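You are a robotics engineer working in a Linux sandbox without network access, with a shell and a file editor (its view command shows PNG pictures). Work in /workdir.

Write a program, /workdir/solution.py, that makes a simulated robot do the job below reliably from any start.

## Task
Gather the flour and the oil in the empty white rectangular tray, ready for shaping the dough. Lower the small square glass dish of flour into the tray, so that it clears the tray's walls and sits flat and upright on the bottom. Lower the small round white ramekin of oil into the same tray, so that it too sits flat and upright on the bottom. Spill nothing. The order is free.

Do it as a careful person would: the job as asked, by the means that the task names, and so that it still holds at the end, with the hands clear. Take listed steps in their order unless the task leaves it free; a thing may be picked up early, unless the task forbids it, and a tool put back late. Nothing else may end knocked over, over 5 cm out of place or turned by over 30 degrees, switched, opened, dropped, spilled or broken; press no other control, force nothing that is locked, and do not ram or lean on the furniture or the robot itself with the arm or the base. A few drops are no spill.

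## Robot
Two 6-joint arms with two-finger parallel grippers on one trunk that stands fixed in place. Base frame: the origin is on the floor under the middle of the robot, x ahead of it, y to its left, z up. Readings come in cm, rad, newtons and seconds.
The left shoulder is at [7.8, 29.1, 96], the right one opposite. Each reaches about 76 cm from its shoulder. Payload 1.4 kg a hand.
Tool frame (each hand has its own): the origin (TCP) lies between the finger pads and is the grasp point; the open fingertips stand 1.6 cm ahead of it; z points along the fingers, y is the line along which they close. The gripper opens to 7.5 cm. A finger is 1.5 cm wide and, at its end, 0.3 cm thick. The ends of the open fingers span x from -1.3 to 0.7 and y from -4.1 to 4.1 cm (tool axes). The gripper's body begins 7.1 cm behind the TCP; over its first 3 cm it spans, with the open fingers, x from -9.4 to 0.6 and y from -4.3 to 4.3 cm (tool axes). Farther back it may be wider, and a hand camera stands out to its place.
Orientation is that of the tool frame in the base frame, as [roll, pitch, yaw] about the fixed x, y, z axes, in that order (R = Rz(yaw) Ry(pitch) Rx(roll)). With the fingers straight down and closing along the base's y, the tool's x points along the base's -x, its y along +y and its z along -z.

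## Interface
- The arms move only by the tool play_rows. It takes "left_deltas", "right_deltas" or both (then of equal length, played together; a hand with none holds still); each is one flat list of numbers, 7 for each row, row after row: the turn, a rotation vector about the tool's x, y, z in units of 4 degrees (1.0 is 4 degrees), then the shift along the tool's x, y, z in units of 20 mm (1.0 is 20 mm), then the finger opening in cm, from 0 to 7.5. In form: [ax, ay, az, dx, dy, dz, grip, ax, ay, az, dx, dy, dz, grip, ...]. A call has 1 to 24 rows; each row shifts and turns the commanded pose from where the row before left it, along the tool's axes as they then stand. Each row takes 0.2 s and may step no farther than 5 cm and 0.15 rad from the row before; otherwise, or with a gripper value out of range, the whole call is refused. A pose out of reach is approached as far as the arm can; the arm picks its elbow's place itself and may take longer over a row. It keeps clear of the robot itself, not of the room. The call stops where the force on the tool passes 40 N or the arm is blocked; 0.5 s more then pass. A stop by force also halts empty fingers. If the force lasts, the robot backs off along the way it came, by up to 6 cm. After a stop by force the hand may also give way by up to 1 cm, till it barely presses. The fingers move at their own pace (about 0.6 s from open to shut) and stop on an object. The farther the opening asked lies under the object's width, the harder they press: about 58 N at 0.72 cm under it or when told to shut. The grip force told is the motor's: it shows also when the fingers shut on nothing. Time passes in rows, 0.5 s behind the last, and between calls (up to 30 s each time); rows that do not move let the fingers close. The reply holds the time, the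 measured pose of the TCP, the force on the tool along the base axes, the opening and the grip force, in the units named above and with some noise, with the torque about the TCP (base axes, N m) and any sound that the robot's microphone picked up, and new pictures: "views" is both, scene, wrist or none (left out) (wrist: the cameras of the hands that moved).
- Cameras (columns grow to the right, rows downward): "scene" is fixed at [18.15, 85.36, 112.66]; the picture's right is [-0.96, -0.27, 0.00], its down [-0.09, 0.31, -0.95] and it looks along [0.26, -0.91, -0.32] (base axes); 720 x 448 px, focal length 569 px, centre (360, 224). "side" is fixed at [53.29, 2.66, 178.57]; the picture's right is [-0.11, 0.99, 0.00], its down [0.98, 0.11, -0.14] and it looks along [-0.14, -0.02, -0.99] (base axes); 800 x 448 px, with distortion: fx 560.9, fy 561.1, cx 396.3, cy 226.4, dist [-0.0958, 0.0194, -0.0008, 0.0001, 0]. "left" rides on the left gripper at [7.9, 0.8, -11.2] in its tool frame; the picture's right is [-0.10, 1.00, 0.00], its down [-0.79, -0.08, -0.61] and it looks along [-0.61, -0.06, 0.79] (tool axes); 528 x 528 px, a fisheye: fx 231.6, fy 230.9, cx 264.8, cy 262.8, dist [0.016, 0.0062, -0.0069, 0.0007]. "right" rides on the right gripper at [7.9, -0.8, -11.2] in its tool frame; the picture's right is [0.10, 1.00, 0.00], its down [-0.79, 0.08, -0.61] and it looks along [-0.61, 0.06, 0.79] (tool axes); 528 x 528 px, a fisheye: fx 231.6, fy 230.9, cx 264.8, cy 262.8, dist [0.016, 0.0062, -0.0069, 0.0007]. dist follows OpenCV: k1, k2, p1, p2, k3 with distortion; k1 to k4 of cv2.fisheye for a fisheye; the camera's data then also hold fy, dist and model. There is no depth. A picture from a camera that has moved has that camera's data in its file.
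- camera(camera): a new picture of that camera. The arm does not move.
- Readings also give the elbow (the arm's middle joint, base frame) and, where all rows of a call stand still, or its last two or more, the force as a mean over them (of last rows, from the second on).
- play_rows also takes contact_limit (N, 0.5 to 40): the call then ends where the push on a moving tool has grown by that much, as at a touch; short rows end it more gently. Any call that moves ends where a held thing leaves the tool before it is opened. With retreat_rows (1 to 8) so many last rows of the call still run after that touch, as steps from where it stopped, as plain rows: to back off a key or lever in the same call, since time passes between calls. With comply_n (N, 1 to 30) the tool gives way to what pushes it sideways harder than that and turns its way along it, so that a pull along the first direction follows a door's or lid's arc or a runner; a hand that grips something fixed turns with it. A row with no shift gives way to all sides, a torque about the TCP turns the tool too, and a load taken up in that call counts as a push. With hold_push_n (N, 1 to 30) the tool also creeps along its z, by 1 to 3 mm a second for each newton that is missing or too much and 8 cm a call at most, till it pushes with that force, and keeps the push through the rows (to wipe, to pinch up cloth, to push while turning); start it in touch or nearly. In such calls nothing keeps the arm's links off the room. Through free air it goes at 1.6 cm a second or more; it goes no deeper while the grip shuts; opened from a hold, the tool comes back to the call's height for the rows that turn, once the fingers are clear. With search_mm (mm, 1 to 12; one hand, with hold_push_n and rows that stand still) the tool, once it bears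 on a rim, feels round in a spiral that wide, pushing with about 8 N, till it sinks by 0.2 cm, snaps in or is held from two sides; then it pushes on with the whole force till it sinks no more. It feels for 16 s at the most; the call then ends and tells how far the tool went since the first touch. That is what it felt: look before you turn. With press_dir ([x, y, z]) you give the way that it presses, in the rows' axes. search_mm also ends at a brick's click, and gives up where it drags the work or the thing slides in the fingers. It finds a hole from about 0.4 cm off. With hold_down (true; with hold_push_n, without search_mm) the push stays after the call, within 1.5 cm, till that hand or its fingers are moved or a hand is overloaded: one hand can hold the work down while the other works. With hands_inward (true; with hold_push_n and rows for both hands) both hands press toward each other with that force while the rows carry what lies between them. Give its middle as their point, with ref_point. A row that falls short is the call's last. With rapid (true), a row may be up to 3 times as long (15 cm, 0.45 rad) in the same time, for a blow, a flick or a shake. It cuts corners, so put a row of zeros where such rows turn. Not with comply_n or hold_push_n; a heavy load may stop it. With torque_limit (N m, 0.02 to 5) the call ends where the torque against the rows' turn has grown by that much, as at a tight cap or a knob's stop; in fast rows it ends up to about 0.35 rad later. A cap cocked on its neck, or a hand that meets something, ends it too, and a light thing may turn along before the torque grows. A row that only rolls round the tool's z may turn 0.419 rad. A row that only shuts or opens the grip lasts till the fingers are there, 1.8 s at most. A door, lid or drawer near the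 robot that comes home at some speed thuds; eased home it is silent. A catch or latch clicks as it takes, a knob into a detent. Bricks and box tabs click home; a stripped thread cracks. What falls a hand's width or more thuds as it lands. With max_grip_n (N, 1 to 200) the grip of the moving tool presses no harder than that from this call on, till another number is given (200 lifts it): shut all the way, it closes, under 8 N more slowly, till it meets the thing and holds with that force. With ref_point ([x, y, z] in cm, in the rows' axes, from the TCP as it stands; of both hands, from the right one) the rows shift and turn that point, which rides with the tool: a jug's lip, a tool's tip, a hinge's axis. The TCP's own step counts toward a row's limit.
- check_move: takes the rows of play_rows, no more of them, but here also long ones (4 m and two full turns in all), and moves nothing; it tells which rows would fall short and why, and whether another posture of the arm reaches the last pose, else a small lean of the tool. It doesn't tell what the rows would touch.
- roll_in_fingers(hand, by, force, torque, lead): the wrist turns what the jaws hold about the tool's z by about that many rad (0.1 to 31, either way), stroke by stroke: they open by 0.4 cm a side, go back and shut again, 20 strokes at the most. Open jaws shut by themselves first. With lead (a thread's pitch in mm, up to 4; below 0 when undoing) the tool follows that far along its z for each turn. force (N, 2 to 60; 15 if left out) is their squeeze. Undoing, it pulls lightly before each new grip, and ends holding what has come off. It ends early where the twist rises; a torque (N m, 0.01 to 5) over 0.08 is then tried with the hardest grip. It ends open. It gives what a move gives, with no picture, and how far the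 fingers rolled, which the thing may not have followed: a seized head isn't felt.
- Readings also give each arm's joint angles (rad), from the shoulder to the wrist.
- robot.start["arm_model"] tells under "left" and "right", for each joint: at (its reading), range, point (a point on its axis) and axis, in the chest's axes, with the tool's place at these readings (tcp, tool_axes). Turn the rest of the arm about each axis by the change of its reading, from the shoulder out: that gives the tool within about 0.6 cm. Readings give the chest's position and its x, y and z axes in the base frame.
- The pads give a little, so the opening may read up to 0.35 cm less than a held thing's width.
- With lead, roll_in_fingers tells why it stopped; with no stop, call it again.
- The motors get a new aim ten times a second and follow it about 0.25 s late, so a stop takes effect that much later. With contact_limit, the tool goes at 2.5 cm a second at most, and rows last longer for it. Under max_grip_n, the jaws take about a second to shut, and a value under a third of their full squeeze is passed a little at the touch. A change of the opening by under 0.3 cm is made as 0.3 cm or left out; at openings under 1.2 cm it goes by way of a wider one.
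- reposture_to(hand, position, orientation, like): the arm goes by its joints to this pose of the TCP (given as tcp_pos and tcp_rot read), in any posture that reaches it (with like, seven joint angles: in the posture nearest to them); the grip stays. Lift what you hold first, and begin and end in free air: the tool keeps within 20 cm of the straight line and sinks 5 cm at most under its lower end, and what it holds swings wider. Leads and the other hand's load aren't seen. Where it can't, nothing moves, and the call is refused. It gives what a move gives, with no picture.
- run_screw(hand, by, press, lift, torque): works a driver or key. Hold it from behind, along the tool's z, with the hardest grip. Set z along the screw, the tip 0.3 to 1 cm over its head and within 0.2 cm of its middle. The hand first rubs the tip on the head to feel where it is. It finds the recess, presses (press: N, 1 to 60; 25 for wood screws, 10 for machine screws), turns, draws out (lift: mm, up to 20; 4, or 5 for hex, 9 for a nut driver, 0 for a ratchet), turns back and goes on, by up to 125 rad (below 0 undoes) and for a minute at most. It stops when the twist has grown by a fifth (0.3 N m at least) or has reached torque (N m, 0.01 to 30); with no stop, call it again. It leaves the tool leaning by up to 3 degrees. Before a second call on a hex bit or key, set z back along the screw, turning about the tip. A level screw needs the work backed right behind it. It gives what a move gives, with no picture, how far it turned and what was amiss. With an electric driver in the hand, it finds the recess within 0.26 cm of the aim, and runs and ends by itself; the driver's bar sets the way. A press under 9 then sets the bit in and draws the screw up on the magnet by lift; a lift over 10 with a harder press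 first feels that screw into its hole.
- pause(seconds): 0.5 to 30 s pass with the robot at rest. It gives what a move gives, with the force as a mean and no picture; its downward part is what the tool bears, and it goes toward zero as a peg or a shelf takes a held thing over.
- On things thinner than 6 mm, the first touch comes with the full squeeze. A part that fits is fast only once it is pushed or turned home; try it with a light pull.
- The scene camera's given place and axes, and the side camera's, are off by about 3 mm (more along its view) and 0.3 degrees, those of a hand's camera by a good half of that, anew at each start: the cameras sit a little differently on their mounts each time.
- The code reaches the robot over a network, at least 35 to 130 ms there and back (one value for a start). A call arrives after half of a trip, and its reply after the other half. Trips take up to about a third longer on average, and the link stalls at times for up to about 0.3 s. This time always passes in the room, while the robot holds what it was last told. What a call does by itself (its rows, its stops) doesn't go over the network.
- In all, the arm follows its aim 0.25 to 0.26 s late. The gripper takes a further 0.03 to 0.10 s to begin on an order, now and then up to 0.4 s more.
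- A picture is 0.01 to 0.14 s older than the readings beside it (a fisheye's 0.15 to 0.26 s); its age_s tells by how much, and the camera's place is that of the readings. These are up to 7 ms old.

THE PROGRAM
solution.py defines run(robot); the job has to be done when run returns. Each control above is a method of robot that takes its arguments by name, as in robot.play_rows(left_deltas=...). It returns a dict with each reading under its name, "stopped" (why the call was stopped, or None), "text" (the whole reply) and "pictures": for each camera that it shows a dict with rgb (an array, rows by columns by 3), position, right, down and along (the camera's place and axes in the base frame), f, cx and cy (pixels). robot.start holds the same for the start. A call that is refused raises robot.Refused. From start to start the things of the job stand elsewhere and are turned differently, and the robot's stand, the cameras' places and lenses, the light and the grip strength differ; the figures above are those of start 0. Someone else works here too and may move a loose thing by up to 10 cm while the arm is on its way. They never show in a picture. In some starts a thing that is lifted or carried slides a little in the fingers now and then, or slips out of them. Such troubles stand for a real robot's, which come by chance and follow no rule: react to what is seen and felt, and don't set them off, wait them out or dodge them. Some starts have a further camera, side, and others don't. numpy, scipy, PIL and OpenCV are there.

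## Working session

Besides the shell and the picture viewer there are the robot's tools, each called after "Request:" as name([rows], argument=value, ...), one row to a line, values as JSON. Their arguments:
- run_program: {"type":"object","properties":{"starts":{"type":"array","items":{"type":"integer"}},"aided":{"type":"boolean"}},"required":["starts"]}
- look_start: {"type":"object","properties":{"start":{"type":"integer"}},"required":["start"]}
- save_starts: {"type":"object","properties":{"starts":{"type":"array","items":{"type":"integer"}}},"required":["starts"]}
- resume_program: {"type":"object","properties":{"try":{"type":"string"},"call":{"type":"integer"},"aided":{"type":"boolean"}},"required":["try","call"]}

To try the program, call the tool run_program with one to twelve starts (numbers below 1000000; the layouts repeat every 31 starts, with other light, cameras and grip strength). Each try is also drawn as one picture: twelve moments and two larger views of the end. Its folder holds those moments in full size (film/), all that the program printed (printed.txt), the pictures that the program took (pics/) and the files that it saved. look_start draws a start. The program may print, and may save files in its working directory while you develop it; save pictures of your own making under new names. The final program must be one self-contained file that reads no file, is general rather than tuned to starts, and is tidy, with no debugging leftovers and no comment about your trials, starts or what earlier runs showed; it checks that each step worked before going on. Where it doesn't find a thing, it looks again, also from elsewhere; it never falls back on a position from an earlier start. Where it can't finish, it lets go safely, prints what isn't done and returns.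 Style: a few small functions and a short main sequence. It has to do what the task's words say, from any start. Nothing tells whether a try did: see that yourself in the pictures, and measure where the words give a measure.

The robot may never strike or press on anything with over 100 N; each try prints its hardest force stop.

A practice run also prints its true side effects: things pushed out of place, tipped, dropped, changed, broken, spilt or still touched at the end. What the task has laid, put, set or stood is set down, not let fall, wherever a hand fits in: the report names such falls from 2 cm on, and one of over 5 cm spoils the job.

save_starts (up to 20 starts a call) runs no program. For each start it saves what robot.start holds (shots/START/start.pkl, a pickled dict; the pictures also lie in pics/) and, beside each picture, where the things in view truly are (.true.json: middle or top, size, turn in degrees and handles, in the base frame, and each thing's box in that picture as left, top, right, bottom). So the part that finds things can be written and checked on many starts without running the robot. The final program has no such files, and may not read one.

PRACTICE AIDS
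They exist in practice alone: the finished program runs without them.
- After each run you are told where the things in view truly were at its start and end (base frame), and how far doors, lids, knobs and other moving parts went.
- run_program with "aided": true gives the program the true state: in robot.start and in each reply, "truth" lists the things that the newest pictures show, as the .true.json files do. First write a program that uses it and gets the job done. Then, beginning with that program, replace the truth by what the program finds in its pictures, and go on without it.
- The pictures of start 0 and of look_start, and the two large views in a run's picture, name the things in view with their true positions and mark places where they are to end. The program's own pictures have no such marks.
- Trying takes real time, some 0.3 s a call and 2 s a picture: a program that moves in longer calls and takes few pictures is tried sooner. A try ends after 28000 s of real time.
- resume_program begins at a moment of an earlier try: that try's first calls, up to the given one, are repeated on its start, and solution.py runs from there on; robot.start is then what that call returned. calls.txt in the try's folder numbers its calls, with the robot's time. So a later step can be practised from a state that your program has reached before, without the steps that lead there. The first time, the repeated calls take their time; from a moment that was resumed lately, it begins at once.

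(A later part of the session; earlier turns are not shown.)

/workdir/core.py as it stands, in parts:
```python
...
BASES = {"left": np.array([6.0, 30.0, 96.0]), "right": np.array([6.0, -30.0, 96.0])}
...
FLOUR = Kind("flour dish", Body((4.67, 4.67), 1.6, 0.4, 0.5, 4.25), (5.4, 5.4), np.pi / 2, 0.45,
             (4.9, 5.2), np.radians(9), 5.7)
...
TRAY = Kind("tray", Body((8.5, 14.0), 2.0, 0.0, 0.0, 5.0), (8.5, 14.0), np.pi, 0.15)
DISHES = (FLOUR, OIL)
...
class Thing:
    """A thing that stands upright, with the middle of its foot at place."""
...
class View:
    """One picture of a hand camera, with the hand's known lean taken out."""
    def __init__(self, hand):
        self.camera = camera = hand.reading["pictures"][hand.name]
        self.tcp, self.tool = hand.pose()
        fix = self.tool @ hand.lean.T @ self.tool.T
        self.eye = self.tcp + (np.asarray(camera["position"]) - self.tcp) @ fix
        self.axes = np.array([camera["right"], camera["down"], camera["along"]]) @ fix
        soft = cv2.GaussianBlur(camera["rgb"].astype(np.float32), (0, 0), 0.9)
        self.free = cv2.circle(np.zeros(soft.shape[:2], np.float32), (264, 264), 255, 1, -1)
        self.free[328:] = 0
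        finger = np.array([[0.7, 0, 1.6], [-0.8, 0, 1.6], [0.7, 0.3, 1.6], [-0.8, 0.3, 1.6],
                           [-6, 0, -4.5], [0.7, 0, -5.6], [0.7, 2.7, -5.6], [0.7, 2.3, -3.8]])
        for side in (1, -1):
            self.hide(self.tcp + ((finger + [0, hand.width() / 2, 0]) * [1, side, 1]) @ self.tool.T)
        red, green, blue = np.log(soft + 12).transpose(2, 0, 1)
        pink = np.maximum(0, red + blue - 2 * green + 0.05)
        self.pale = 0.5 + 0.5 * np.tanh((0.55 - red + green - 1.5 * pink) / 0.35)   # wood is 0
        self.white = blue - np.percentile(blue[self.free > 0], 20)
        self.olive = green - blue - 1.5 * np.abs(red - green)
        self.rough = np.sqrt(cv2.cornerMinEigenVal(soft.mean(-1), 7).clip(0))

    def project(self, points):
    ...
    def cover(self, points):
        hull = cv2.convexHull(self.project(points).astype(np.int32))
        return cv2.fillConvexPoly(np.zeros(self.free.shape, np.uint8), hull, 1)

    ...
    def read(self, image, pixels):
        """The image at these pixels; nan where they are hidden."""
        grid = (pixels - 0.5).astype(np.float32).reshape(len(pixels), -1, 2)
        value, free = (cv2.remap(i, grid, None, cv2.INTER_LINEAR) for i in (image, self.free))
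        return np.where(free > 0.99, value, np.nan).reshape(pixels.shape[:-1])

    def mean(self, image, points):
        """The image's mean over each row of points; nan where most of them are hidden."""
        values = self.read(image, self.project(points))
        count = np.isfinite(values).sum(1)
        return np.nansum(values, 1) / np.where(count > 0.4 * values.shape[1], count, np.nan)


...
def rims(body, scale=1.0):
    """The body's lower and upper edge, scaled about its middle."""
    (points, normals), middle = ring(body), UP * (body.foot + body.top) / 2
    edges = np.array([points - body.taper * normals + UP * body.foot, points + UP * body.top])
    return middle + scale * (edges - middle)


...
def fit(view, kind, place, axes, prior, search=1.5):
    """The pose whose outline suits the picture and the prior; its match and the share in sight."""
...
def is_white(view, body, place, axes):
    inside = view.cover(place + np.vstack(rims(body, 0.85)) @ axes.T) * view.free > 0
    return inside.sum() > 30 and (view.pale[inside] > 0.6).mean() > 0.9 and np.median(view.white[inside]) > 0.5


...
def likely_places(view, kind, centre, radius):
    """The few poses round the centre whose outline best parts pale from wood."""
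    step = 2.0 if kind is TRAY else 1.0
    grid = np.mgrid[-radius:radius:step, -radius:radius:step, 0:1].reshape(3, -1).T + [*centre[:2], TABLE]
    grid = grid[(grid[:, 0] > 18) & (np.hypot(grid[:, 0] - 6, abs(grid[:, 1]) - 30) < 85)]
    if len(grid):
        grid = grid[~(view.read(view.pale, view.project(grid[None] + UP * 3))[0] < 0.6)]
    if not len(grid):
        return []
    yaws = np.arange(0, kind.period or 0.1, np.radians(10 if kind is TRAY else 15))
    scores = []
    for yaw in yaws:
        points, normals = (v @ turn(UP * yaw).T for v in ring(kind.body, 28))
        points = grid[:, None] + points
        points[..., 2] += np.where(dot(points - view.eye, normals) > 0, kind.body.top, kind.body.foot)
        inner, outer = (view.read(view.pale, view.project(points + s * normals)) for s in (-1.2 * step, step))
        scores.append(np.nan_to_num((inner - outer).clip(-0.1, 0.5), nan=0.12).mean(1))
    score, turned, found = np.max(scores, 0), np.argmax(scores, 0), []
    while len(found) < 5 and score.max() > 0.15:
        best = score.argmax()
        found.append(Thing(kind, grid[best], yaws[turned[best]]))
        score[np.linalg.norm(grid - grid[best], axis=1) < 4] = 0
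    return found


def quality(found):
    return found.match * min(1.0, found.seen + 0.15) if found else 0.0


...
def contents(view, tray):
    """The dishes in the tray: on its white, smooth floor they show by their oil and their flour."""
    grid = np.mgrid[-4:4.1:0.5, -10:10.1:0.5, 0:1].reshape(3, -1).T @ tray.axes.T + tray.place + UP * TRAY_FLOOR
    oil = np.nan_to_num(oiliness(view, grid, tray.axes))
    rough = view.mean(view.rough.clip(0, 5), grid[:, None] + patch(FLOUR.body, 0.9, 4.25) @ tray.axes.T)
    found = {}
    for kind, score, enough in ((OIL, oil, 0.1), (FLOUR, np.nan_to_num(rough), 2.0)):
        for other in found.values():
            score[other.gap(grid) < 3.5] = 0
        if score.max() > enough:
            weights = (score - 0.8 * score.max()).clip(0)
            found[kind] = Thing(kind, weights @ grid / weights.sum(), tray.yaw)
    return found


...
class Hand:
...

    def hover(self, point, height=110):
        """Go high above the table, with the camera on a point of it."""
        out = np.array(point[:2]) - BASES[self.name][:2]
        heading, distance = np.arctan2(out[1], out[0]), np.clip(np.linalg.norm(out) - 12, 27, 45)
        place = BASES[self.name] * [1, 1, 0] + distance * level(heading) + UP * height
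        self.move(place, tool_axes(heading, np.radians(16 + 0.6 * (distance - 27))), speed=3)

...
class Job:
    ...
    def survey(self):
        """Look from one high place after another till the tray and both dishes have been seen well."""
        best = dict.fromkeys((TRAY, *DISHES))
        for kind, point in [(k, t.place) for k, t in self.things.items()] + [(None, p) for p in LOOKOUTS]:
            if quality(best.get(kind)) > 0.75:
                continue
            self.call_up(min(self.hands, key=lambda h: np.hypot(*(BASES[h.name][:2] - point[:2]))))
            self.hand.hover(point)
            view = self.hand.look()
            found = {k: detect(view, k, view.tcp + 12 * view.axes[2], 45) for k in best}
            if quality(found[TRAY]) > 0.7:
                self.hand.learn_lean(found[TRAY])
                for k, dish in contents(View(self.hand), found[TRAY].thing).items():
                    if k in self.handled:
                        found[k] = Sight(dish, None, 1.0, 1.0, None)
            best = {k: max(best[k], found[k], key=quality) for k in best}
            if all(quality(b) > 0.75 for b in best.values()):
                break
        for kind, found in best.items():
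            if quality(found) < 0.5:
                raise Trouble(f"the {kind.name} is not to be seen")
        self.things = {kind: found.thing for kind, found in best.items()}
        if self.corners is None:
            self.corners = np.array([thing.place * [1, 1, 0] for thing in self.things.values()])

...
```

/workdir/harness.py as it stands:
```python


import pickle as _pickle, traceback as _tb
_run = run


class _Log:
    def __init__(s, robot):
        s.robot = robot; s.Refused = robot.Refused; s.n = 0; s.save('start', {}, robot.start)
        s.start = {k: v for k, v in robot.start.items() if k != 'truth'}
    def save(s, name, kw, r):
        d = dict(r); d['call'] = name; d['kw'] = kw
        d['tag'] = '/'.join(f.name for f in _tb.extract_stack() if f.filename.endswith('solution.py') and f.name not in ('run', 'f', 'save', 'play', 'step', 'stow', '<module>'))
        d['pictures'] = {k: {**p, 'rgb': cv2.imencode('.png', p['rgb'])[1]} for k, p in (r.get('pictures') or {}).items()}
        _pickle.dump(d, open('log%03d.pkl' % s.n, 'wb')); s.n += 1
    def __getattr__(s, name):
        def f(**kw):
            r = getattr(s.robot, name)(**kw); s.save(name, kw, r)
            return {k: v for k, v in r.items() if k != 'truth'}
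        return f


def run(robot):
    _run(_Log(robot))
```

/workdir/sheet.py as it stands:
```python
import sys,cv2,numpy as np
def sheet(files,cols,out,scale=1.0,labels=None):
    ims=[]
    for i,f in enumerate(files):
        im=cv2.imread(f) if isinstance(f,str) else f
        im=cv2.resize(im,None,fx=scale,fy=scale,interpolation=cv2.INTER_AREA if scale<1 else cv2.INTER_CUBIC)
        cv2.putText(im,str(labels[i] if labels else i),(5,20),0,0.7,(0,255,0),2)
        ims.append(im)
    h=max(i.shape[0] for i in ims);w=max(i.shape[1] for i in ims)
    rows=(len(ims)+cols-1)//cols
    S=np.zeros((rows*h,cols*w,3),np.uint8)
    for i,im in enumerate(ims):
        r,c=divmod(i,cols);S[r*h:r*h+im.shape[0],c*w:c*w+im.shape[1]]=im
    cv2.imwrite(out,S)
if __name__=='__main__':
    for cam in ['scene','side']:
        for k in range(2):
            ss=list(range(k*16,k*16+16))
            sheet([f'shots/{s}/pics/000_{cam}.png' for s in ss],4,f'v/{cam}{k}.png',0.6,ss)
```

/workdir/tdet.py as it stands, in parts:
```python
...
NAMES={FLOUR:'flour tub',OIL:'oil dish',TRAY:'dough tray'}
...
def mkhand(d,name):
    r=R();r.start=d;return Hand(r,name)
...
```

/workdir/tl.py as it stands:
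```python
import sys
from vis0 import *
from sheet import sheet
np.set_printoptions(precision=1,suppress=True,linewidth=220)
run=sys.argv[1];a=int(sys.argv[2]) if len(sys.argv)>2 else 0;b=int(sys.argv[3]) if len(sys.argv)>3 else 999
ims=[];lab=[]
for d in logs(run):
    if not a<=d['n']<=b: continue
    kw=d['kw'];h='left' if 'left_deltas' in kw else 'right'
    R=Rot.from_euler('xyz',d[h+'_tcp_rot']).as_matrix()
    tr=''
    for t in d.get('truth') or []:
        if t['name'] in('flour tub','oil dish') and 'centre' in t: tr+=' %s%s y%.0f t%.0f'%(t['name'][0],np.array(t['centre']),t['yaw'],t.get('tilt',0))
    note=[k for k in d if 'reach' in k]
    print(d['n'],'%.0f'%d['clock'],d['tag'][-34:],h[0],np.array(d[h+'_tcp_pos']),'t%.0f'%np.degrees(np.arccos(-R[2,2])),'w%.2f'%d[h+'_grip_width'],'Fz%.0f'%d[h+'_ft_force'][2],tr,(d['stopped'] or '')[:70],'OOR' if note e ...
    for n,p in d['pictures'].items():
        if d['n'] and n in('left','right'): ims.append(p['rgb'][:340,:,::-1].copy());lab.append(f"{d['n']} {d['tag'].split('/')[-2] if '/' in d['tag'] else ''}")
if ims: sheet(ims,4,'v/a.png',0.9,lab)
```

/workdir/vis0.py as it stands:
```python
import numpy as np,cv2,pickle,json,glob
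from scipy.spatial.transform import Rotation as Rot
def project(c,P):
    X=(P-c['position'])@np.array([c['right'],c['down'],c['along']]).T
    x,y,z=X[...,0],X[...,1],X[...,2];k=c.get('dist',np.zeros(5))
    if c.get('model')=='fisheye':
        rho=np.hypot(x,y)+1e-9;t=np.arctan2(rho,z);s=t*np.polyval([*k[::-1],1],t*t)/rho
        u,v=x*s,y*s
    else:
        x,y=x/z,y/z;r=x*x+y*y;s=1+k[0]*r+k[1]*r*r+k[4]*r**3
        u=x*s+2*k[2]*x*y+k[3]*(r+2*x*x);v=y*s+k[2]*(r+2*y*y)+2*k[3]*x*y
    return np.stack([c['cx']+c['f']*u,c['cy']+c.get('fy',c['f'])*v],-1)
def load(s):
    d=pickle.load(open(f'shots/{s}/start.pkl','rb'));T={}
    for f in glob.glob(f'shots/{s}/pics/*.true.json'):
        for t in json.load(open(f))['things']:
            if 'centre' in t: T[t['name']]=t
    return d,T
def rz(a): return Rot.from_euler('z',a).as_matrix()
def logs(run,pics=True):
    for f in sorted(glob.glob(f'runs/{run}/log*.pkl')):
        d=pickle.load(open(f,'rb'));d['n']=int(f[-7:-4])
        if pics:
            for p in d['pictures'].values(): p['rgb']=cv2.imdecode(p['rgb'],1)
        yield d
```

View /workdir/v/a.png

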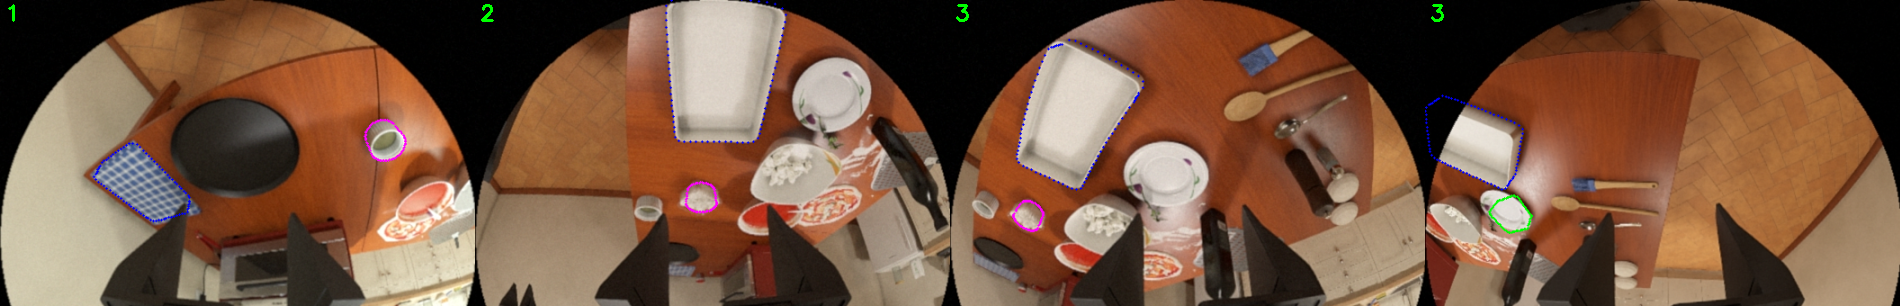

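```bash
cd /workdir && python - <<'EOF'
s=open('core.py').read()
def rep(a,b):
    global s
    assert s.count(a)==1,a
    s=s.replace(a,b)
rep('''        self.white = blue - np.percentile(blue[self.free > 0], 20)
        self.olive = green - blue - 1.5 * np.abs(red - green)
        self.rough = np.sqrt(cv2.cornerMinEigenVal(soft.mean(-1), 7).clip(0))
''','''        self.white = (self.pale > 0.6) & (blue - red < 0.2) & (blue > np.percentile(blue[self.free > 0], 20) + 0.3)
        self.olive = (green - blue - 1.5 * np.abs(red - green)).clip(0)
        grain = np.sqrt(cv2.cornerMinEigenVal(soft.mean(-1), 7).clip(0))
        self.rough = ((grain / np.median(grain[self.free > 0]) - 1.5) / 1.5).clip(0, 1)
''')
rep('''inside.sum() > 30 and (view.pale[inside] > 0.6).mean() > 0.9 and np.median(view.white[inside]) > 0.5''','''inside.sum() > 30 and view.white[inside].mean() > 0.88''')
rep('''view.rough.clip(0, 5)''','view.rough')
rep('''(FLOUR, np.nan_to_num(rough), 2.0)''','''(FLOUR, np.nan_to_num(rough), 0.55)''')
rep('''    grid = grid[(grid[:, 0] > 18) & (np.hypot(grid[:, 0] - 6, abs(grid[:, 1]) - 30) < 85)]
''','''    in_reach = (grid[:, 0] > 18) & (np.hypot(grid[:, 0] - 6, abs(grid[:, 1]) - 30) < 85)
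    grid = grid[in_reach & (np.linalg.norm(grid - view.eye, axis=1) < 68)]
''')
rep('''    def hover(self, point, height=110):''','''    def hover(self, point, height=108.5):''')
rep('''np.clip(np.linalg.norm(out) - 12, 27, 45)''','np.clip(np.linalg.norm(out) - 12, 27, 44)')
rep('''np.radians(16 + 0.6 * (distance - 27))''','np.radians(17 + 0.6 * (distance - 27))')
rep('''            if quality(found[TRAY]) > 0.7:
''','''            if quality(found[TRAY]) > 0.7 and np.linalg.norm(found[TRAY].thing.place - view.eye) < 53:
''')
open('core.py','w').write(s)
EOF
python tdet.py; cat core.py harness.py > solution.py
```

```text
start0 1 f q0.42 o0.00 e79.7 | r q0.90 o0.26 e1.9 | t none 0.2s
start0 2 f q0.84 o0.00 e0.9 | r none | t q0.91 o0.00 e2.1 0.2s
start0 3 f q0.95 o-0.00 e1.3 | r none | t q0.92 o-0.00 e0.3 0.2s
start0 4 f q0.91 o0.02 e1.2 | r q0.98 o0.26 e1.7 | t q0.85 o-0.00 e1.1 | IN f [10.1 27.1] 0.2s
start4 1 f q0.46 o0.00 e59.6 | r q0.67 o0.12 e2.3 | t q0.45 o0.00 e94.6 0.2s
start4 2 f q0.97 o0.00 e1.0 | r none | t q0.90 o-0.00 e1.0 0.2s
start4 3 f q0.80 o0.00 e96.5 | r none | t q0.98 o-0.00 e1.6 0.2s
start4 4 f q0.56 o0.00 e2.7 | r q0.98 o0.22 e2.7 | t q0.85 o-0.00 e1.7 0.2s
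start6 1 f q0.94 o0.00 e1.7 | r q0.87 o0.21 e0.6 | t q0.51 o0.00 e38.7 0.1s
start6 2 f q0.53 o-0.00 e47.8 | r none | t q0.95 o-0.00 e2.5 | IN f [-3.9 27.3] 0.2s
start6 3 f q0.65 o-0.01 e49.7 | r none | t q0.67 o-0.00 e2.4 0.2s
start6 4 f q0.48 o0.00 e27.5 | r none | t q0.85 o-0.00 e0.9 0.2s
start10 1 f q0.51 o0.00 e25.3 | r none | t q0.42 o-0.00 e92.2 0.2s
start10 2 f q0.96 o0.00 e0.5 | r none | t q0.86 o-0.00 e1.2 0.2s
start10 3 f q0.96 o-0.00 e3.0 | r none | t q0.95 o-0.00 e1.6 0.2s
start10 4 f q0.96 o0.00 e2.5 | r q0.61 o0.19 e2.3 | t q0.65 o-0.02 e2.0 0.2s
start0 4 f q0.71 o-0.01 e1.1 | r none | t q0.94 o0.01 e1.7 0.1s
start0 7 f q0.93 o0.02 e1.8 | r q0.98 o0.25 e1.0 | t q0.86 o-0.00 e0.5 | IN f [10.7 26.5] 0.2s
start0 33 f q0.42 o-0.00 e6.4 | r none | t q0.78 o-0.00 e0.8 | IN f [0.5 0.3] 0.2s
start0 57 f none | r q0.95 o0.28 e0.2 | t q0.85 onan e0.4 | IN f [2.4 0.8] 0.2s
start3 4 f q0.96 o0.01 e2.0 | r none | t q0.99 o-0.00 e2.0 0.2s
start3 7 f q0.95 o0.00 e0.2 | r q0.95 o0.20 e1.0 | t q0.83 o0.00 e2.7 | IN f [-15.8  30.1] 0.2s
start6 4 f q0.50 o0.00 e34.3 | r none | t q0.94 o-0.00 e2.0 | IN f [-4.4 27. ] 0.2s
start6 7 f q0.47 o0.00 e27.4 | r none | t q0.99 o-0.00 e1.1 0.2s
start6 10 f q0.93 o0.00 e1.7 | r q0.82 o0.21 e0.8 | t q0.51 onan e2.1 0.1s
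start6 40 f q0.49 o-0.01 e21.2 | r none | t q0.78 o-0.00 e1.4 | IN f [0.1 1.3] 0.2s
```

```bash
cd /workdir && python - <<'EOF'
s=open('core.py').read()
def rep(a,b):
    global s
    assert s.count(a)==1,a
    s=s.replace(a,b)
rep('''        self.rough = ((grain / np.median(grain[self.free > 0]) - 1.5) / 1.5).clip(0, 1)
''','''        self.rough = ((grain / np.median(grain[self.free > 0]) - 1.5) / 1.5).clip(0, 1)
        self.rough *= cv2.erode(self.white.astype(np.uint8), np.ones((9, 9), np.uint8))
''')
open('core.py','w').write(s)
EOF
python tdet.py | grep IN; cat core.py harness.py > solution.py
```

```text
start0 33 f q0.42 o-0.00 e6.4 | r none | t q0.78 o-0.00 e0.8 | IN f [0.4 0.3] 0.2s
start0 57 f none | r q0.95 o0.28 e0.2 | t q0.85 onan e0.4 | IN f [2.2 0.6] 0.2s
start6 40 f q0.49 o-0.01 e21.2 | r none | t q0.78 o-0.00 e1.4 | IN f [0.1 1.3] 0.2s
```

Request:
run_program(starts=[0,2,3,4,6,10], aided=true)

```text
start 0: the program ran to its end; ended at 248 s after 133 calls; force stops 0; side effects: none; picture: runs/007_start0/film.png
truly, at the start (base frame, cm): flour tub middle [47.2, 6.8, 78.6], turned -31.0 degrees; dough tray top [49.1, 27.7, 76.4], turned 101.0 degrees; oil dish middle [58.7, -22.1, 78.3], turned 6.0 degrees; dough tray middle [49.1, 27.7, 78.5], turned 101.0 degrees
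truly, at the end (base frame, cm): flour tub middle [55.7, 28.6, 79.0], turned 11.0 degrees; dough tray top [49.1, 27.7, 76.4], turned 101.0 degrees; oil dish middle [50.3, -1.7, 78.3], turned 31.0 degrees; dough tray middle [49.1, 27.7, 78.5], turned 101.0 degrees; pizza pan middle [54.0, -58.0, 76.9], turned -90.0 degrees
truly, parts that move: oven power switch turns from 0 (shut) to 90 (open) degrees: 0 at the start, 0 to 0 on the way, 0 at the end; oven door turns from 0 (shut) to 88 (open) degrees: 0 at the start, 0 to 0 on the way, 0 at the end
Starting over: the ramekin is not where it was.
Starting over: the ramekin is not where it was.
Starting over: the ramekin is not where it was.
Starting over: the ramekin is not where it was.
Starting over: the ramekin is not where it was.
Starting over: the ramekin is not where it was.
Starting over: the ramekin is not where it was.
Starting over: the ramekin is not where it was.
Not done: the ramekin is not in the tray.

start 2: the program ran to its end; ended at 326 s after 160 calls; force stops 0; side effects: none; picture: runs/007_start2/film.png
truly, at the start (base frame, cm): flour tub middle [49.3, -3.2, 78.6], turned 178.0 degrees; dough tray top [33.9, 13.0, 76.4], turned 129.0 degrees; oil dish middle [73.3, -6.0, 78.3], turned 35.0 degrees; dough tray middle [33.9, 13.0, 78.5], turned 129.0 degrees; mozzarella piece middle [62.0, 20.3, 79.4], turned -35.0 degrees; mozzarella piece middle [61.1, 23.7, 79.0], turned -55.0 degrees; flowered plate middle [50.8, 39.2, 76.9], turned -45.0 degrees; mozzarella piece middle [63.8, 18.8, 79.5], turned -42.0 degrees; mozzarella piece middle [63.3, 22.0, 79.1], turned -47.0 degrees; mozzarella piece middle [63.5, 23.2, 77.8], turned -59.0 degrees; mozzarella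 piece middle [66.0, 21.8, 80.1], turned -11.0 degrees; square bowl middle [65.0, 24.8, 80.4], turned -45.0 degrees; mozzarella piece middle [65.9, 18.6, 78.4], turned -53.0 degrees; mozzarella piece middle [67.5, 19.3, 80.5], turned -44.0 degrees; mozzarella piece middle [66.8, 24.5, 77.4], turned -45.0 degrees; basil sprig middle [60.5, 36.1, 78.6], turned -52.0 degrees
truly, at the end (base frame, cm): flour tub middle [28.9, 9.2, 79.0], turned -140.0 degrees; dough tray top [33.9, 13.0, 76.4], turned 129.0 degrees; oil dish middle [57.4, -3.3, 78.3], turned 22.0 degrees; wooden spoon middle [24.7, 60.1, 76.8], turned -49.0 degrees; pastry brush middle [16.9, 56.6, 76.6], turned -40.0 degrees; pepper mill middle [41.0, 67.9, 85.0], turned -45.0 degrees; flour spoon middle [29.3, 66.1, 76.9], turned -42.0 degrees; flowered plate middle [50.8, 39.2, 76.9], turned -45.0 degrees; bottle cap middle [64.6, 53.3, 106.1], turned 59.0 degrees; salt shaker middle [37.4, 74.3, 80.4], turned -45.0 degrees; olive oil bottle middle [64.6, 53.3, 91.3], turned 59.0 degrees; dough tray middle [33.9, 13.0, 78.5], turned 129.0 degrees; basil sprig middle [60.5, 36.1, 78.6], turned -52.0 degrees
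Starting over: the ramekin is not where it was.
Starting over: the ramekin is not where it was.
Starting over: the ramekin is not where it was.
Starting over: the ramekin is not where it was.
Starting over: the ramekin is not where it was.
Starting over: the ramekin is not where it was.
Starting over: the ramekin is not where it was.
Starting over: the ramekin is not where it was.
Not done: the ramekin is not in the tray.

start 3: the program ran to its end; ended at 300 s after 153 calls; force stops 0; side effects: none; picture: runs/007_start3/film.png
truly, at the start (base frame, cm): flour tub middle [48.5, 3.3, 78.6], turned -28.0 degrees; dough tray top [33.4, 21.8, 76.4], turned 37.0 degrees; oil dish middle [63.8, -17.7, 78.3], turned 56.0 degrees; dough tray middle [33.4, 21.8, 78.5], turned 37.0 degrees; mozzarella piece middle [58.4, 23.9, 79.4], turned -35.0 degrees; mozzarella piece middle [60.3, 22.3, 79.5], turned -42.0 degrees; mozzarella piece middle [57.5, 27.2, 79.0], turned -55.0 degrees; mozzarella piece middle [59.8, 25.5, 79.1], turned -47.0 degrees; mozzarella piece middle [60.6, 23.8, 77.8], turned -43.0 degrees; mozzarella piece middle [62.4, 22.1, 78.4], turned -53.0 degrees; mozzarella piece middle [62.5, 25.3, 80.1], turned -11.0 degrees; mozzarella piece middle [59.9, 26.7, 77.8], turned -59.0 degrees
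truly, at the end (base frame, cm): flour tub middle [38.4, 16.6, 79.0], turned -52.0 degrees; dough tray top [33.5, 21.8, 76.4], turned 37.0 degrees; oil dish middle [63.8, -17.7, 78.3], turned 56.0 degrees; wooden spoon middle [21.2, 63.6, 76.8], turned -49.0 degrees; flowered plate middle [47.3, 42.7, 76.9], turned -45.0 degrees; bottle cap middle [61.0, 56.8, 106.1], turned 59.0 degrees; pastry brush middle [13.4, 60.1, 76.6], turned -40.0 degrees; pepper mill middle [37.5, 71.4, 85.0], turned -45.0 degrees; dough tray middle [33.5, 21.8, 78.5], turned 37.0 degrees; flour spoon middle [25.8, 69.6, 76.9], turned -42.0 degrees; olive oil bottle middle [61.0, 56.8, 91.3], turned 59.0 degrees; basil sprig middle [57.0, 39.6, 78.6], turned -52.0 degrees; cheese crumb middle [56.9, 52.8, 76.2], turned -45.0 degrees; mozzarella crumb middle [57.5, 32.9, 77.3], turned -30.0 degrees; mozzarella piece middle [57.5, 27.2, 79.0], turned -55.0 degrees
Starting over: the ramekin is not where it was.
Starting over: the ramekin is not where it was.
Starting over: the ramekin is not where it was.
Starting over: the ramekin is not where it was.
Starting over: the ramekin is not where it was.
Starting over: the ramekin is not where it was.
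Starting over: the ramekin is not where it was.
Starting over: the ramekin is not where it was.
Starting over: the ramekin is not where it was.
Not done: the ramekin is not in the tray.

start 4: the program ran to its end; ended at 629 s after 284 calls; force stops 0; side effects: none; picture: runs/007_start4/film.png
truly, at the start (base frame, cm): flour tub middle [69.4, -7.3, 78.6], turned 18.0 degrees; dough tray top [40.1, 16.2, 76.4], turned -123.0 degrees; oil dish middle [64.6, -24.2, 78.3], turned 118.0 degrees; dough tray middle [40.1, 16.2, 78.5], turned -123.0 degrees; mozzarella piece middle [65.5, 16.8, 79.4], turned -35.0 degrees; mozzarella piece middle [64.6, 20.2, 79.0], turned -55.0 degrees
truly, at the end (base frame, cm): flour tub middle [69.4, -7.3, 78.6], turned 18.0 degrees; dough tray top [40.1, 16.2, 76.4], turned -123.0 degrees; oil dish middle [64.6, -24.2, 78.3], turned 118.0 degrees; wooden spoon middle [28.3, 56.6, 76.8], turned -49.0 degrees; pastry brush middle [20.5, 53.0, 76.6], turned -40.0 degrees; pepper mill middle [44.5, 64.4, 85.0], turned -45.0 degrees; flour spoon middle [32.9, 62.6, 76.9], turned -42.0 degrees; bottle cap middle [68.1, 49.7, 106.1], turned 59.0 degrees; flowered plate middle [54.3, 35.6, 76.9], turned -45.0 degrees; dough tray middle [40.1, 16.2, 78.5], turned -123.0 degrees; olive oil bottle middle [68.1, 49.7, 91.3], turned 59.0 degrees
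Starting over: the flour dish is not where it was.
Starting over: the flour dish is not where it was.
Starting over: the flour dish is not where it was.
Starting over: the flour dish is not where it was.
Starting over: the flour dish is not where it was.
Starting over: the flour dish is not where it was.
Starting over: the flour dish is not where it was.
Starting over: the flour dish is not where it was.
Starting over: the flour dish is not where it was.
Starting over: the flour dish is not where it was.
Not done: the flour dish is not in the tray.
Not done: the ramekin is not in the tray.

start 6: the program ran to its end; ended at 297 s after 178 calls; force stops 0; side effects: none; picture: runs/007_start6/film.png
truly, at the start (base frame, cm): flour tub middle [46.5, -43.8, 78.6], turned 12.0 degrees; dough tray top [42.1, -7.4, 76.4], turned 152.0 degrees; oil dish middle [47.7, -57.9, 78.3], turned -20.0 degrees; dough tray middle [42.1, -7.4, 78.5], turned 152.0 degrees; mozzarella piece middle [63.4, -31.9, 79.5], turned -87.0 degrees; mozzarella piece middle [63.2, -29.4, 79.4], turned -80.0 degrees; mozzarella piece middle [64.7, -33.5, 78.4], turned -98.0 degrees; mozzarella piece middle [66.4, -34.2, 80.5], turned -89.0 degrees; mozzarella piece middle [64.7, -31.1, 77.8], turned -88.0 degrees; mozzarella piece middle [65.3, -29.2, 79.1], turned -92.0 degrees; mozzarella piece middle [67.1, -31.3, 80.1], turned -56.0 degrees; mozzarella piece middle [64.9, -26.4, 79.0], turned -100.0 degrees; mozzarella piece middle [67.5, -33.9, 78.5], turned -95.0 degrees; mozzarella piece middle [68.8, -34.8, 79.8], turned -91.0 degrees; mozzarella piece middle [67.8, -31.3, 78.6], turned -84.0 degrees; mozzarella piece middle [66.3, -28.5, 77.8], turned -104.0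 degrees
truly, at the end (base frame, cm): flour tub middle [45.5, -2.3, 79.0], turned 61.0 degrees; dough tray top [42.1, -7.4, 76.4], turned 152.0 degrees; oil dish middle [45.0, -46.9, 78.3], turned -21.0 degrees; mozzarella piece middle [63.4, -31.9, 79.5], turned -87.0 degrees; pastry brush middle [57.0, 28.0, 76.6], turned -85.0 degrees
Starting over: the ramekin has left the fingers.
Starting over: the ramekin has been moved.
Starting over: the ramekin has been moved.
Starting over: the ramekin has been moved.
Starting over: the ramekin has been moved.
Starting over: the ramekin has been moved.
Starting over: the ramekin has been moved.
Starting over: the ramekin has been moved.
Starting over: the ramekin has been moved.
Not done: the ramekin is not in the tray.

start 10: the program ran to its end; ended at 285 s after 162 calls; force stops 0; side effects: none; picture: runs/007_start10/film.png
truly, at the start (base frame, cm): flour tub middle [54.2, 0.6, 78.6], turned -93.0 degrees; dough tray top [35.1, 17.3, 76.4], turned 43.0 degrees; oil dish middle [74.7, -4.2, 78.3], turned -138.0 degrees; dough tray middle [35.1, 17.3, 78.5], turned 43.0 degrees; flowered plate middle [50.8, 39.2, 76.9], turned -45.0 degrees; mozzarella piece middle [62.0, 20.3, 79.4], turned -35.0 degrees; mozzarella piece middle [61.1, 23.7, 79.0], turned -55.0 degrees; mozzarella piece middle [63.8, 18.7, 79.5], turned -42.0 degrees; mozzarella piece middle [63.3, 22.0, 79.1], turned -47.0 degrees; mozzarella crumb middle [61.0, 29.3, 77.3], turned -30.0 degrees; mozzarella piece middle [63.5, 23.2, 77.8], turned -59.0 degrees; mozzarella piece middle [64.2, 20.3, 77.8], turned -43.0 degrees; mozzarella crumb middle [62.9, 25.8, 76.9], turned -43.0 degrees; square bowl middle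 [65.0, 24.7, 80.4], turned -45.0 degrees; mozzarella piece middle [66.0, 21.8, 80.1], turned -11.0 degrees; mozzarella piece middle [65.9, 18.5, 78.4], turned -53.0 degrees
truly, at the end (base frame, cm): flour tub middle [39.7, 12.8, 79.0], turned -136.0 degrees; dough tray top [35.1, 17.3, 76.4], turned 43.0 degrees; oil dish middle [31.6, 21.8, 78.7], turned -125.0 degrees; wooden spoon middle [24.7, 60.1, 76.8], turned -49.0 degrees; pastry brush middle [17.0, 56.6, 76.6], turned -40.0 degrees; pepper mill middle [41.0, 67.9, 85.0], turned -45.0 degrees; flour spoon middle [29.3, 66.1, 76.9], turned -42.0 degrees; flowered plate middle [50.8, 39.2, 76.9], turned -45.0 degrees; bottle cap middle [64.6, 53.2, 106.1], turned 59.0 degrees; dough tray middle [35.1, 17.3, 78.5], turned 43.0 degrees; olive oil bottle middle [64.6, 53.2, 91.3], turned 59.0 degrees; basil sprig middle [60.5, 36.0, 78.6], turned -52.0 degrees
Starting over: the ramekin has left the fingers.
```

```bash
cd /workdir && cat > t5.py <<'EOF'
from tdet import *
import glob
# for every picture with the dish standing: fit from the truth and report the white share
ims=[];lab=[];res={k:[] for k in NAMES}
for run in sorted(glob.glob('runs/007*')):
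    T={};run=run[5:];last=None
    for d in logs(run):
        for t in d.get('truth') or []:
            if 'centre' in t:T[t['name']]=t
        tag=d.get('tag','')
        if not d['pictures'] or not('approach' in tag or 'take' in tag):continue
        n=[n for n in d['pictures'] if n in BASES][0];h=mkhand(d,n);v=View(h)
        k=min(DISHES,key=lambda k:np.linalg.norm(np.array(T[NAMES[k]]['centre'])[:2]-v.tcp[:2]));t=T[NAMES[k]]
        key=(tag,k.name,tuple(np.round(t['centre'])))
        if key==last or key in [r[0] for r in res[k]] and 'approach' in tag: continue
        last=key
        g=Thing(k,np.array([*t['centre'][:2],76.4]),np.radians(t['yaw']))
        pr=lambda p,a:np.r_[a[:2,2]/.04,(a[:,2]@(v.tcp-p)-(v.tcp[2]-76))/.6,(p-g.place)[:2]/2]
        p,a,m,seen=fit(v,k,g.place,g.axes,pr,2.0)
        inside=v.cover(p+np.vstack(rims(k.body,.85))@a.T)*v.free>0
        w=v.white[inside].mean();res[k].append((key,w))
        if w<.9 and len(ims)<16 and (not lab or lab[-1][:6]!=f'{run[9:]} {k.name[0]} {tag[0]}'[:6]):
            im=d['pictures'][n]['rgb'][:340,:,::-1].copy();im[(inside&~v.white)[:340]]=(255,0,0);ims.append(im);lab.append(f'{run[9:]} {k.name[0]} {tag[0]} {d["n"]}')
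            print(run,d['n'],tag,k.name,'m%.2f w%.2f pale%.2f'%(m,w,(v.pale[inside]>.6).mean()),(p-g.place))
sheet(ims,4,'v/a.png',0.9,lab)
EOF
python t5.py
```

```text
007_start0 70 shift/approach/look ramekin m0.85 w0.73 pale1.00 [ 0.1 -1.3  0.8]
007_start10 68 shift/take/look ramekin m0.94 w0.88 pale0.98 [ 0.1 -0.7 -0.8]
007_start2 78 shift/approach/look ramekin m0.82 w0.86 pale1.00 [-0.1  0.3  0.2]
007_start3 46 shift/approach/look ramekin m0.95 w0.77 pale1.00 [0.  0.6 0.2]
007_start6 71 shift/take/look ramekin m0.88 w0.86 pale1.00 [ 0.5 -1.   0. ]
```

View /workdir/v/a.png

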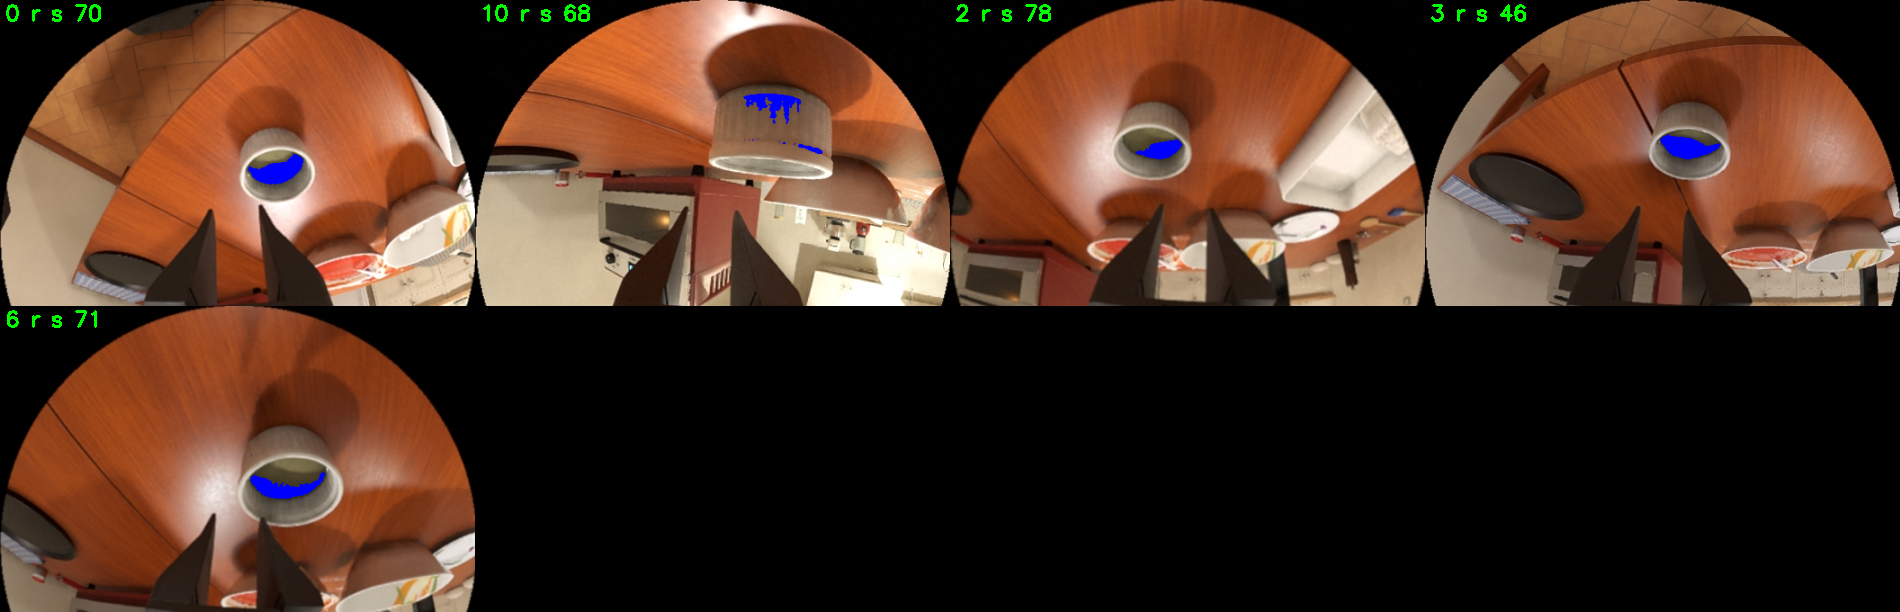

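```bash
cd /workdir && python - <<'EOF'
s=open('core.py').read()
a='''inside.sum() > 30 and view.white[inside].mean() > 0.88'''
assert a in s
s=s.replace(a,'''inside.sum() > 30 and (view.pale[inside] > 0.6).mean() > 0.88 and view.white[inside].mean() > 0.45''')
open('core.py','w').write(s)
EOF
python replay.py 007_start4 0 30 | cut -c1-130; python tl.py 007_start4 0 30 | cut -c1-100
```

```text
3 <genexpr>/<genexpr>/sight t m0.97 s1.00 err [ 0.4  0.4 -0.2] tilt [ 2.1 -1. ] yaw1
3 <genexpr>/<genexpr>/sight t m0.97 s1.00 err [ 0.4  0.4 -0.2] tilt [ 2.1 -1. ] yaw1
3 <genexpr>/<genexpr>/sight f m0.97 s0.95 err [ 0.6  0.9 -0.1] tilt [ 1.7 -1.3] yaw-1
3 <genexpr>/<genexpr>/sight f m0.75 s0.63 err [ 1.2 22.4  0.1] tilt [-1.2  0.2] yaw29
3 <genexpr>/<genexpr>/sight r m0.82 s1.00 err [ 3.9 19.   0.1] tilt [ 0.7 -0.9] yaw0
3 <genexpr>/<genexpr>/sight r m0.74 s0.65 err [ 3.3 38.8  0.2] tilt [-3.4 -0.5] yaw0
6 <genexpr>/<genexpr>/sight t m0.98 s0.73 err [0.8 1.5 0.3] tilt [-1.1 -2.1] yaw-1
6 <genexpr>/<genexpr>/sight t m0.98 s0.73 err [0.8 1.5 0.3] tilt [-1.1 -2.1] yaw-1
6 <genexpr>/<genexpr>/sight f m0.72 s1.00 err [ -1.1 -15.4  -0.3] tilt [ 1.9 -0.6] yaw-13
6 <genexpr>/<genexpr>/sight f m0.60 s1.00 err [0.4 2.  0.2] tilt [-1.9 -1.1] yaw-1
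6 <genexpr>/<genexpr>/sight r m0.98 s1.00 err [-0.2  1.9  0.4] tilt [-2.   0.1] yaw0
6 <genexpr>/<genexpr>/sight r m0.56 s1.00 err [ 3.4 17.7  0.6] tilt [-3.1 -3.5] yaw0
8 approach/relocate/sight t m0.00 s0.00 err [ 0.4  0.4 -0. ] tilt [ 0. -0.] yaw1
8 approach/relocate/sight f m0.34 s1.00 err [0.9 1.  0.3] tilt [-0.4 -0.4] yaw-2
Starting over: the flour dish is not where it was.
15 <genexpr>/<genexpr>/sight t m0.98 s1.00 err [1.  0.1 0.1] tilt [ 1.  -0.5] yaw1
15 <genexpr>/<genexpr>/sight t m0.98 s1.00 err [1.  0.1 0.1] tilt [ 1.  -0.5] yaw1
15 <genexpr>/<genexpr>/sight f m0.56 s0.67 err [-2.6 30.2  0. ] tilt [0.1 0.1] yaw35
15 <genexpr>/<genexpr>/sight r m0.60 s0.50 err [ 1.  47.5  0.1] tilt [-1.  -0.9] yaw0
18 <genexpr>/<genexpr>/sight t m0.97 s0.72 err [0.8 1.4 0.3] tilt [-1.  -2.3] yaw-0
18 <genexpr>/<genexpr>/sight t m0.97 s0.72 err [0.8 1.4 0.3] tilt [-1.  -2.3] yaw-1
18 <genexpr>/<genexpr>/sight t m0.61 s0.56 err [  9.3 -46.    0.4] tilt [-1.5  2.2] yaw-13
18 <genexpr>/<genexpr>/sight f m0.70 s1.00 err [ -2.  -15.2  -0.2] tilt [ 1.4 -0.3] yaw44
18 <genexpr>/<genexpr>/sight f m0.59 s1.00 err [0.3 1.8 0.3] tilt [-2.  -1.1] yaw0
18 <genexpr>/<genexpr>/sight r m0.99 s1.00 err [-0.2  2.   0.4] tilt [-1.7  0.2] yaw0
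21 <genexpr>/<genexpr>/sight t m0.98 s1.00 err [0.9 0.1 0.1] tilt [-0.   0.1] yaw1
21 <genexpr>/<genexpr>/sight t m0.98 s1.00 err [0.9 0.1 0.1] tilt [-0.   0.1] yaw1
21 <genexpr>/<genexpr>/sight t m0.66 s0.80 err [33.2  4.3  0.2] tilt [-0.9 -4.3] yaw-20
24 <genexpr>/<genexpr>/sight t m0.97 s0.73 err [0.7 1.3 0.3] tilt [-1.1 -2.3] yaw-1
24 <genexpr>/<genexpr>/sight t m0.97 s0.73 err [0.7 1.3 0.3] tilt [-1.1 -2.3] yaw-1
24 <genexpr>/<genexpr>/sight f m0.76 s1.00 err [ -1.4 -15.5  -0.3] tilt [ 1.8 -0.4] yaw-31
24 <genexpr>/<genexpr>/sight f m0.60 s1.00 err [0.4 1.8 0.3] tilt [-2.  -1.1] yaw0
24 <genexpr>/<genexpr>/sight r m0.99 s1.00 err [-0.4  1.8  0.4] tilt [-2.  0.] yaw0
26 <genexpr>/<genexpr>/sight f m0.61 s1.00 err [ -1.9 -17.    0.1] tilt [-1.2 -0.3] yaw-16
26 <genexpr>/<genexpr>/sight f m0.79 s0.50 err [ -1.3 -57.7   0. ] tilt [-0.2 -0.1] yaw-45
26 <genexpr>/<genexpr>/sight f m0.87 s0.40 err [  6.6 -46.6   0. ] tilt [-0.5  0.3] yaw-38
26 <genexpr>/<genexpr>/sight r m0.74 s1.00 err [ 0.3 -1.5  0.3] tilt [-2.7 -1.6] yaw0
26 <genexpr>/<genexpr>/sight r m0.73 s0.53 err [  2.9 -40.1   0.1] tilt [-0.8 -0.2] yaw0
26 <genexpr>/<genexpr>/sight r m0.75 s0.40 err [  9.6 -29.5   0.1] tilt [-1.3  0.8] yaw0
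29 <genexpr>/<genexpr>/sight t m0.93 s1.00 err [2.  0.  0.2] tilt [ 1.1 -0.2] yaw1
29 <genexpr>/<genexpr>/sight t m0.93 s1.00 err [2.  0.  0.2] tilt [ 1.1 -0.2] yaw1
29 <genexpr>/<genexpr>/sight t m0.56 s1.00 err [21.4 21.4 -0. ] tilt [-1.5  0.7] yaw40
29 <genexpr>/<genexpr>/sight t m0.93 s1.00 err [2.  0.  0.2] tilt [ 1.1 -0.2] yaw1
29 <genexpr>/<genexpr>/sight f m0.55 s0.65 err [-1.2 30.   0. ] tilt [-0.1  0. ] yaw31
29 <genexpr>/<genexpr>/sight r m0.56 s0.59 err [ 2.4 47.4  0.2] tilt [-1.1 -0.2] yaw0
0 0 __init__ r [ 28.6 -17.  102.5] t1 w7.49 Fz0  f[69.4 -7.3 78.6] y18 t0 o[ 64.6 -24.2  78.3] y118 
1 3 survey/call_up/park/hover/move r [ 28.9 -44.1 105.9] t17 w7.49 Fz-4  f[69.4 -7.3 78.6] y18 t0 o[
2 5 survey/hover/move l [ 33.7  19.3 108. ] t18 w7.49 Fz-4  f[69.4 -7.3 78.6] y18 t0 o[ 64.6 -24.2  
3 6 survey/look l [ 33.8  19.3 108.1] t18 w7.49 Fz-2  f[69.4 -7.3 78.6] y18 t0 o[ 64.6 -24.2  78.3] 
4 9 survey/call_up/park/hover/move l [ 28.7  44.1 106.2] t15 w7.49 Fz-2  f[69.4 -7.3 78.6] y18 t0 o[
5 12 survey/hover/move r [ 46.7 -16.3 109. ] t28 w7.49 Fz-7  f[69.4 -7.3 78.6] y18 t0 o[ 64.6 -24.2 
6 13 survey/look r [ 46.7 -16.3 109. ] t28 w7.49 Fz-4  f[69.4 -7.3 78.6] y18 t0 o[ 64.6 -24.2  78.3]
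7 17 shift/approach/move r [ 66.8 -12.1  91.7] t51 w3.24 Fz-2  f[69.4 -7.3 78.6] y18 t0 o[ 64.6 -24.
8 18 shift/approach/look r [ 66.8 -12.1  91.7] t51 w3.24 Fz-0  f[69.4 -7.3 78.6] y18 t0 o[ 64.6 -24.
9 20 let_go/grip r [ 66.8 -12.1  91.7] t51 w3.24 Fz-1  f[69.4 -7.3 78.6] y18 t0 o[ 64.6 -24.2  78.3]
10 21 let_go/move r [ 66.9 -12.2  95.3] t51 w3.24 Fz-4  f[69.4 -7.3 78.6] y18 t0 o[ 64.6 -24.2  78.3
11 24 let_go/move r [ 64.5 -12.8 100.8] t50 w3.24 Fz-4  f[69.4 -7.3 78.6] y18 t0 o[ 64.6 -24.2  78.3
12 25 let_go/move r [ 57.8 -14.6 110.2] t51 w3.24 Fz-0  f[69.4 -7.3 78.6] y18 t0 o[ 64.6 -24.2  78.3
13 29 survey/call_up/park/hover/move r [ 29.1 -44.6 106.9] t18 w3.24 Fz1  f[69.4 -7.3 78.6] y18 t0 o
14 32 survey/hover/move l [ 31.3  20.5 108.7] t15 w7.49 Fz-6  f[69.4 -7.3 78.6] y18 t0 o[ 64.6 -24.2
15 32 survey/look l [ 31.4  20.5 108.7] t15 w7.49 Fz-3  f[69.4 -7.3 78.6] y18 t0 o[ 64.6 -24.2  78.3
16 36 survey/call_up/park/hover/move l [ 28.8  44.  106. ] t13 w7.49 Fz-5  f[69.4 -7.3 78.6] y18 t0 
17 39 survey/hover/move r [ 46.9 -14.9 108.8] t28 w3.24 Fz-7  f[69.4 -7.3 78.6] y18 t0 o[ 64.6 -24.2
18 40 survey/look r [ 46.9 -14.9 108.8] t28 w3.24 Fz-4  f[69.4 -7.3 78.6] y18 t0 o[ 64.6 -24.2  78.3
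19 44 survey/call_up/park/hover/move r [ 29.2 -44.3 105.8] t17 w3.24 Fz3  f[69.4 -7.3 78.6] y18 t0 o
20 46 survey/hover/move l [ 33.9  19.5 108.5] t16 w7.49 Fz-4  f[69.4 -7.3 78.6] y18 t0 o[ 64.6 -24.2
21 47 survey/look l [ 33.9  19.5 108.5] t16 w7.49 Fz-2  f[69.4 -7.3 78.6] y18 t0 o[ 64.6 -24.2  78.3
22 50 survey/call_up/park/hover/move l [ 29.   44.  105.9] t13 w7.49 Fz-4  f[69.4 -7.3 78.6] y18 t0 
23 54 survey/hover/move r [ 46.5 -15.9 108.6] t27 w3.24 Fz-7  f[69.4 -7.3 78.6] y18 t0 o[ 64.6 -24.2
24 54 survey/look r [ 46.5 -15.9 108.6] t27 w3.24 Fz-4  f[69.4 -7.3 78.6] y18 t0 o[ 64.6 -24.2  78.3
25 58 survey/hover/move r [ 34.1 -44.2 108.2] t19 w3.24 Fz-7  f[69.4 -7.3 78.6] y18 t0 o[ 64.6 -24.2
26 59 survey/look r [ 34.1 -44.3 108.3] t20 w3.24 Fz-4  f[69.4 -7.3 78.6] y18 t0 o[ 64.6 -24.2  78.3
27 61 survey/call_up/park/hover/move r [ 29.  -44.3 106.1] t16 w3.24 Fz1  f[69.4 -7.3 78.6] y18 t0 o
28 62 survey/hover/move l [ 32.6  35.  108.6] t14 w7.49 Fz0  f[69.4 -7.3 78.6] y18 t0 o[ 64.6 -24.2 
29 63 survey/look l [ 32.6  34.9 108.6] t14 w7.49 Fz-2  f[69.4 -7.3 78.6] y18 t0 o[ 64.6 -24.2  78.3
30 66 survey/hover/move l [ 45.8  17.2 108.6] t22 w7.49 Fz-5  f[69.4 -7.3 78.6] y18 t0 o[ 64.6 -24.2
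```

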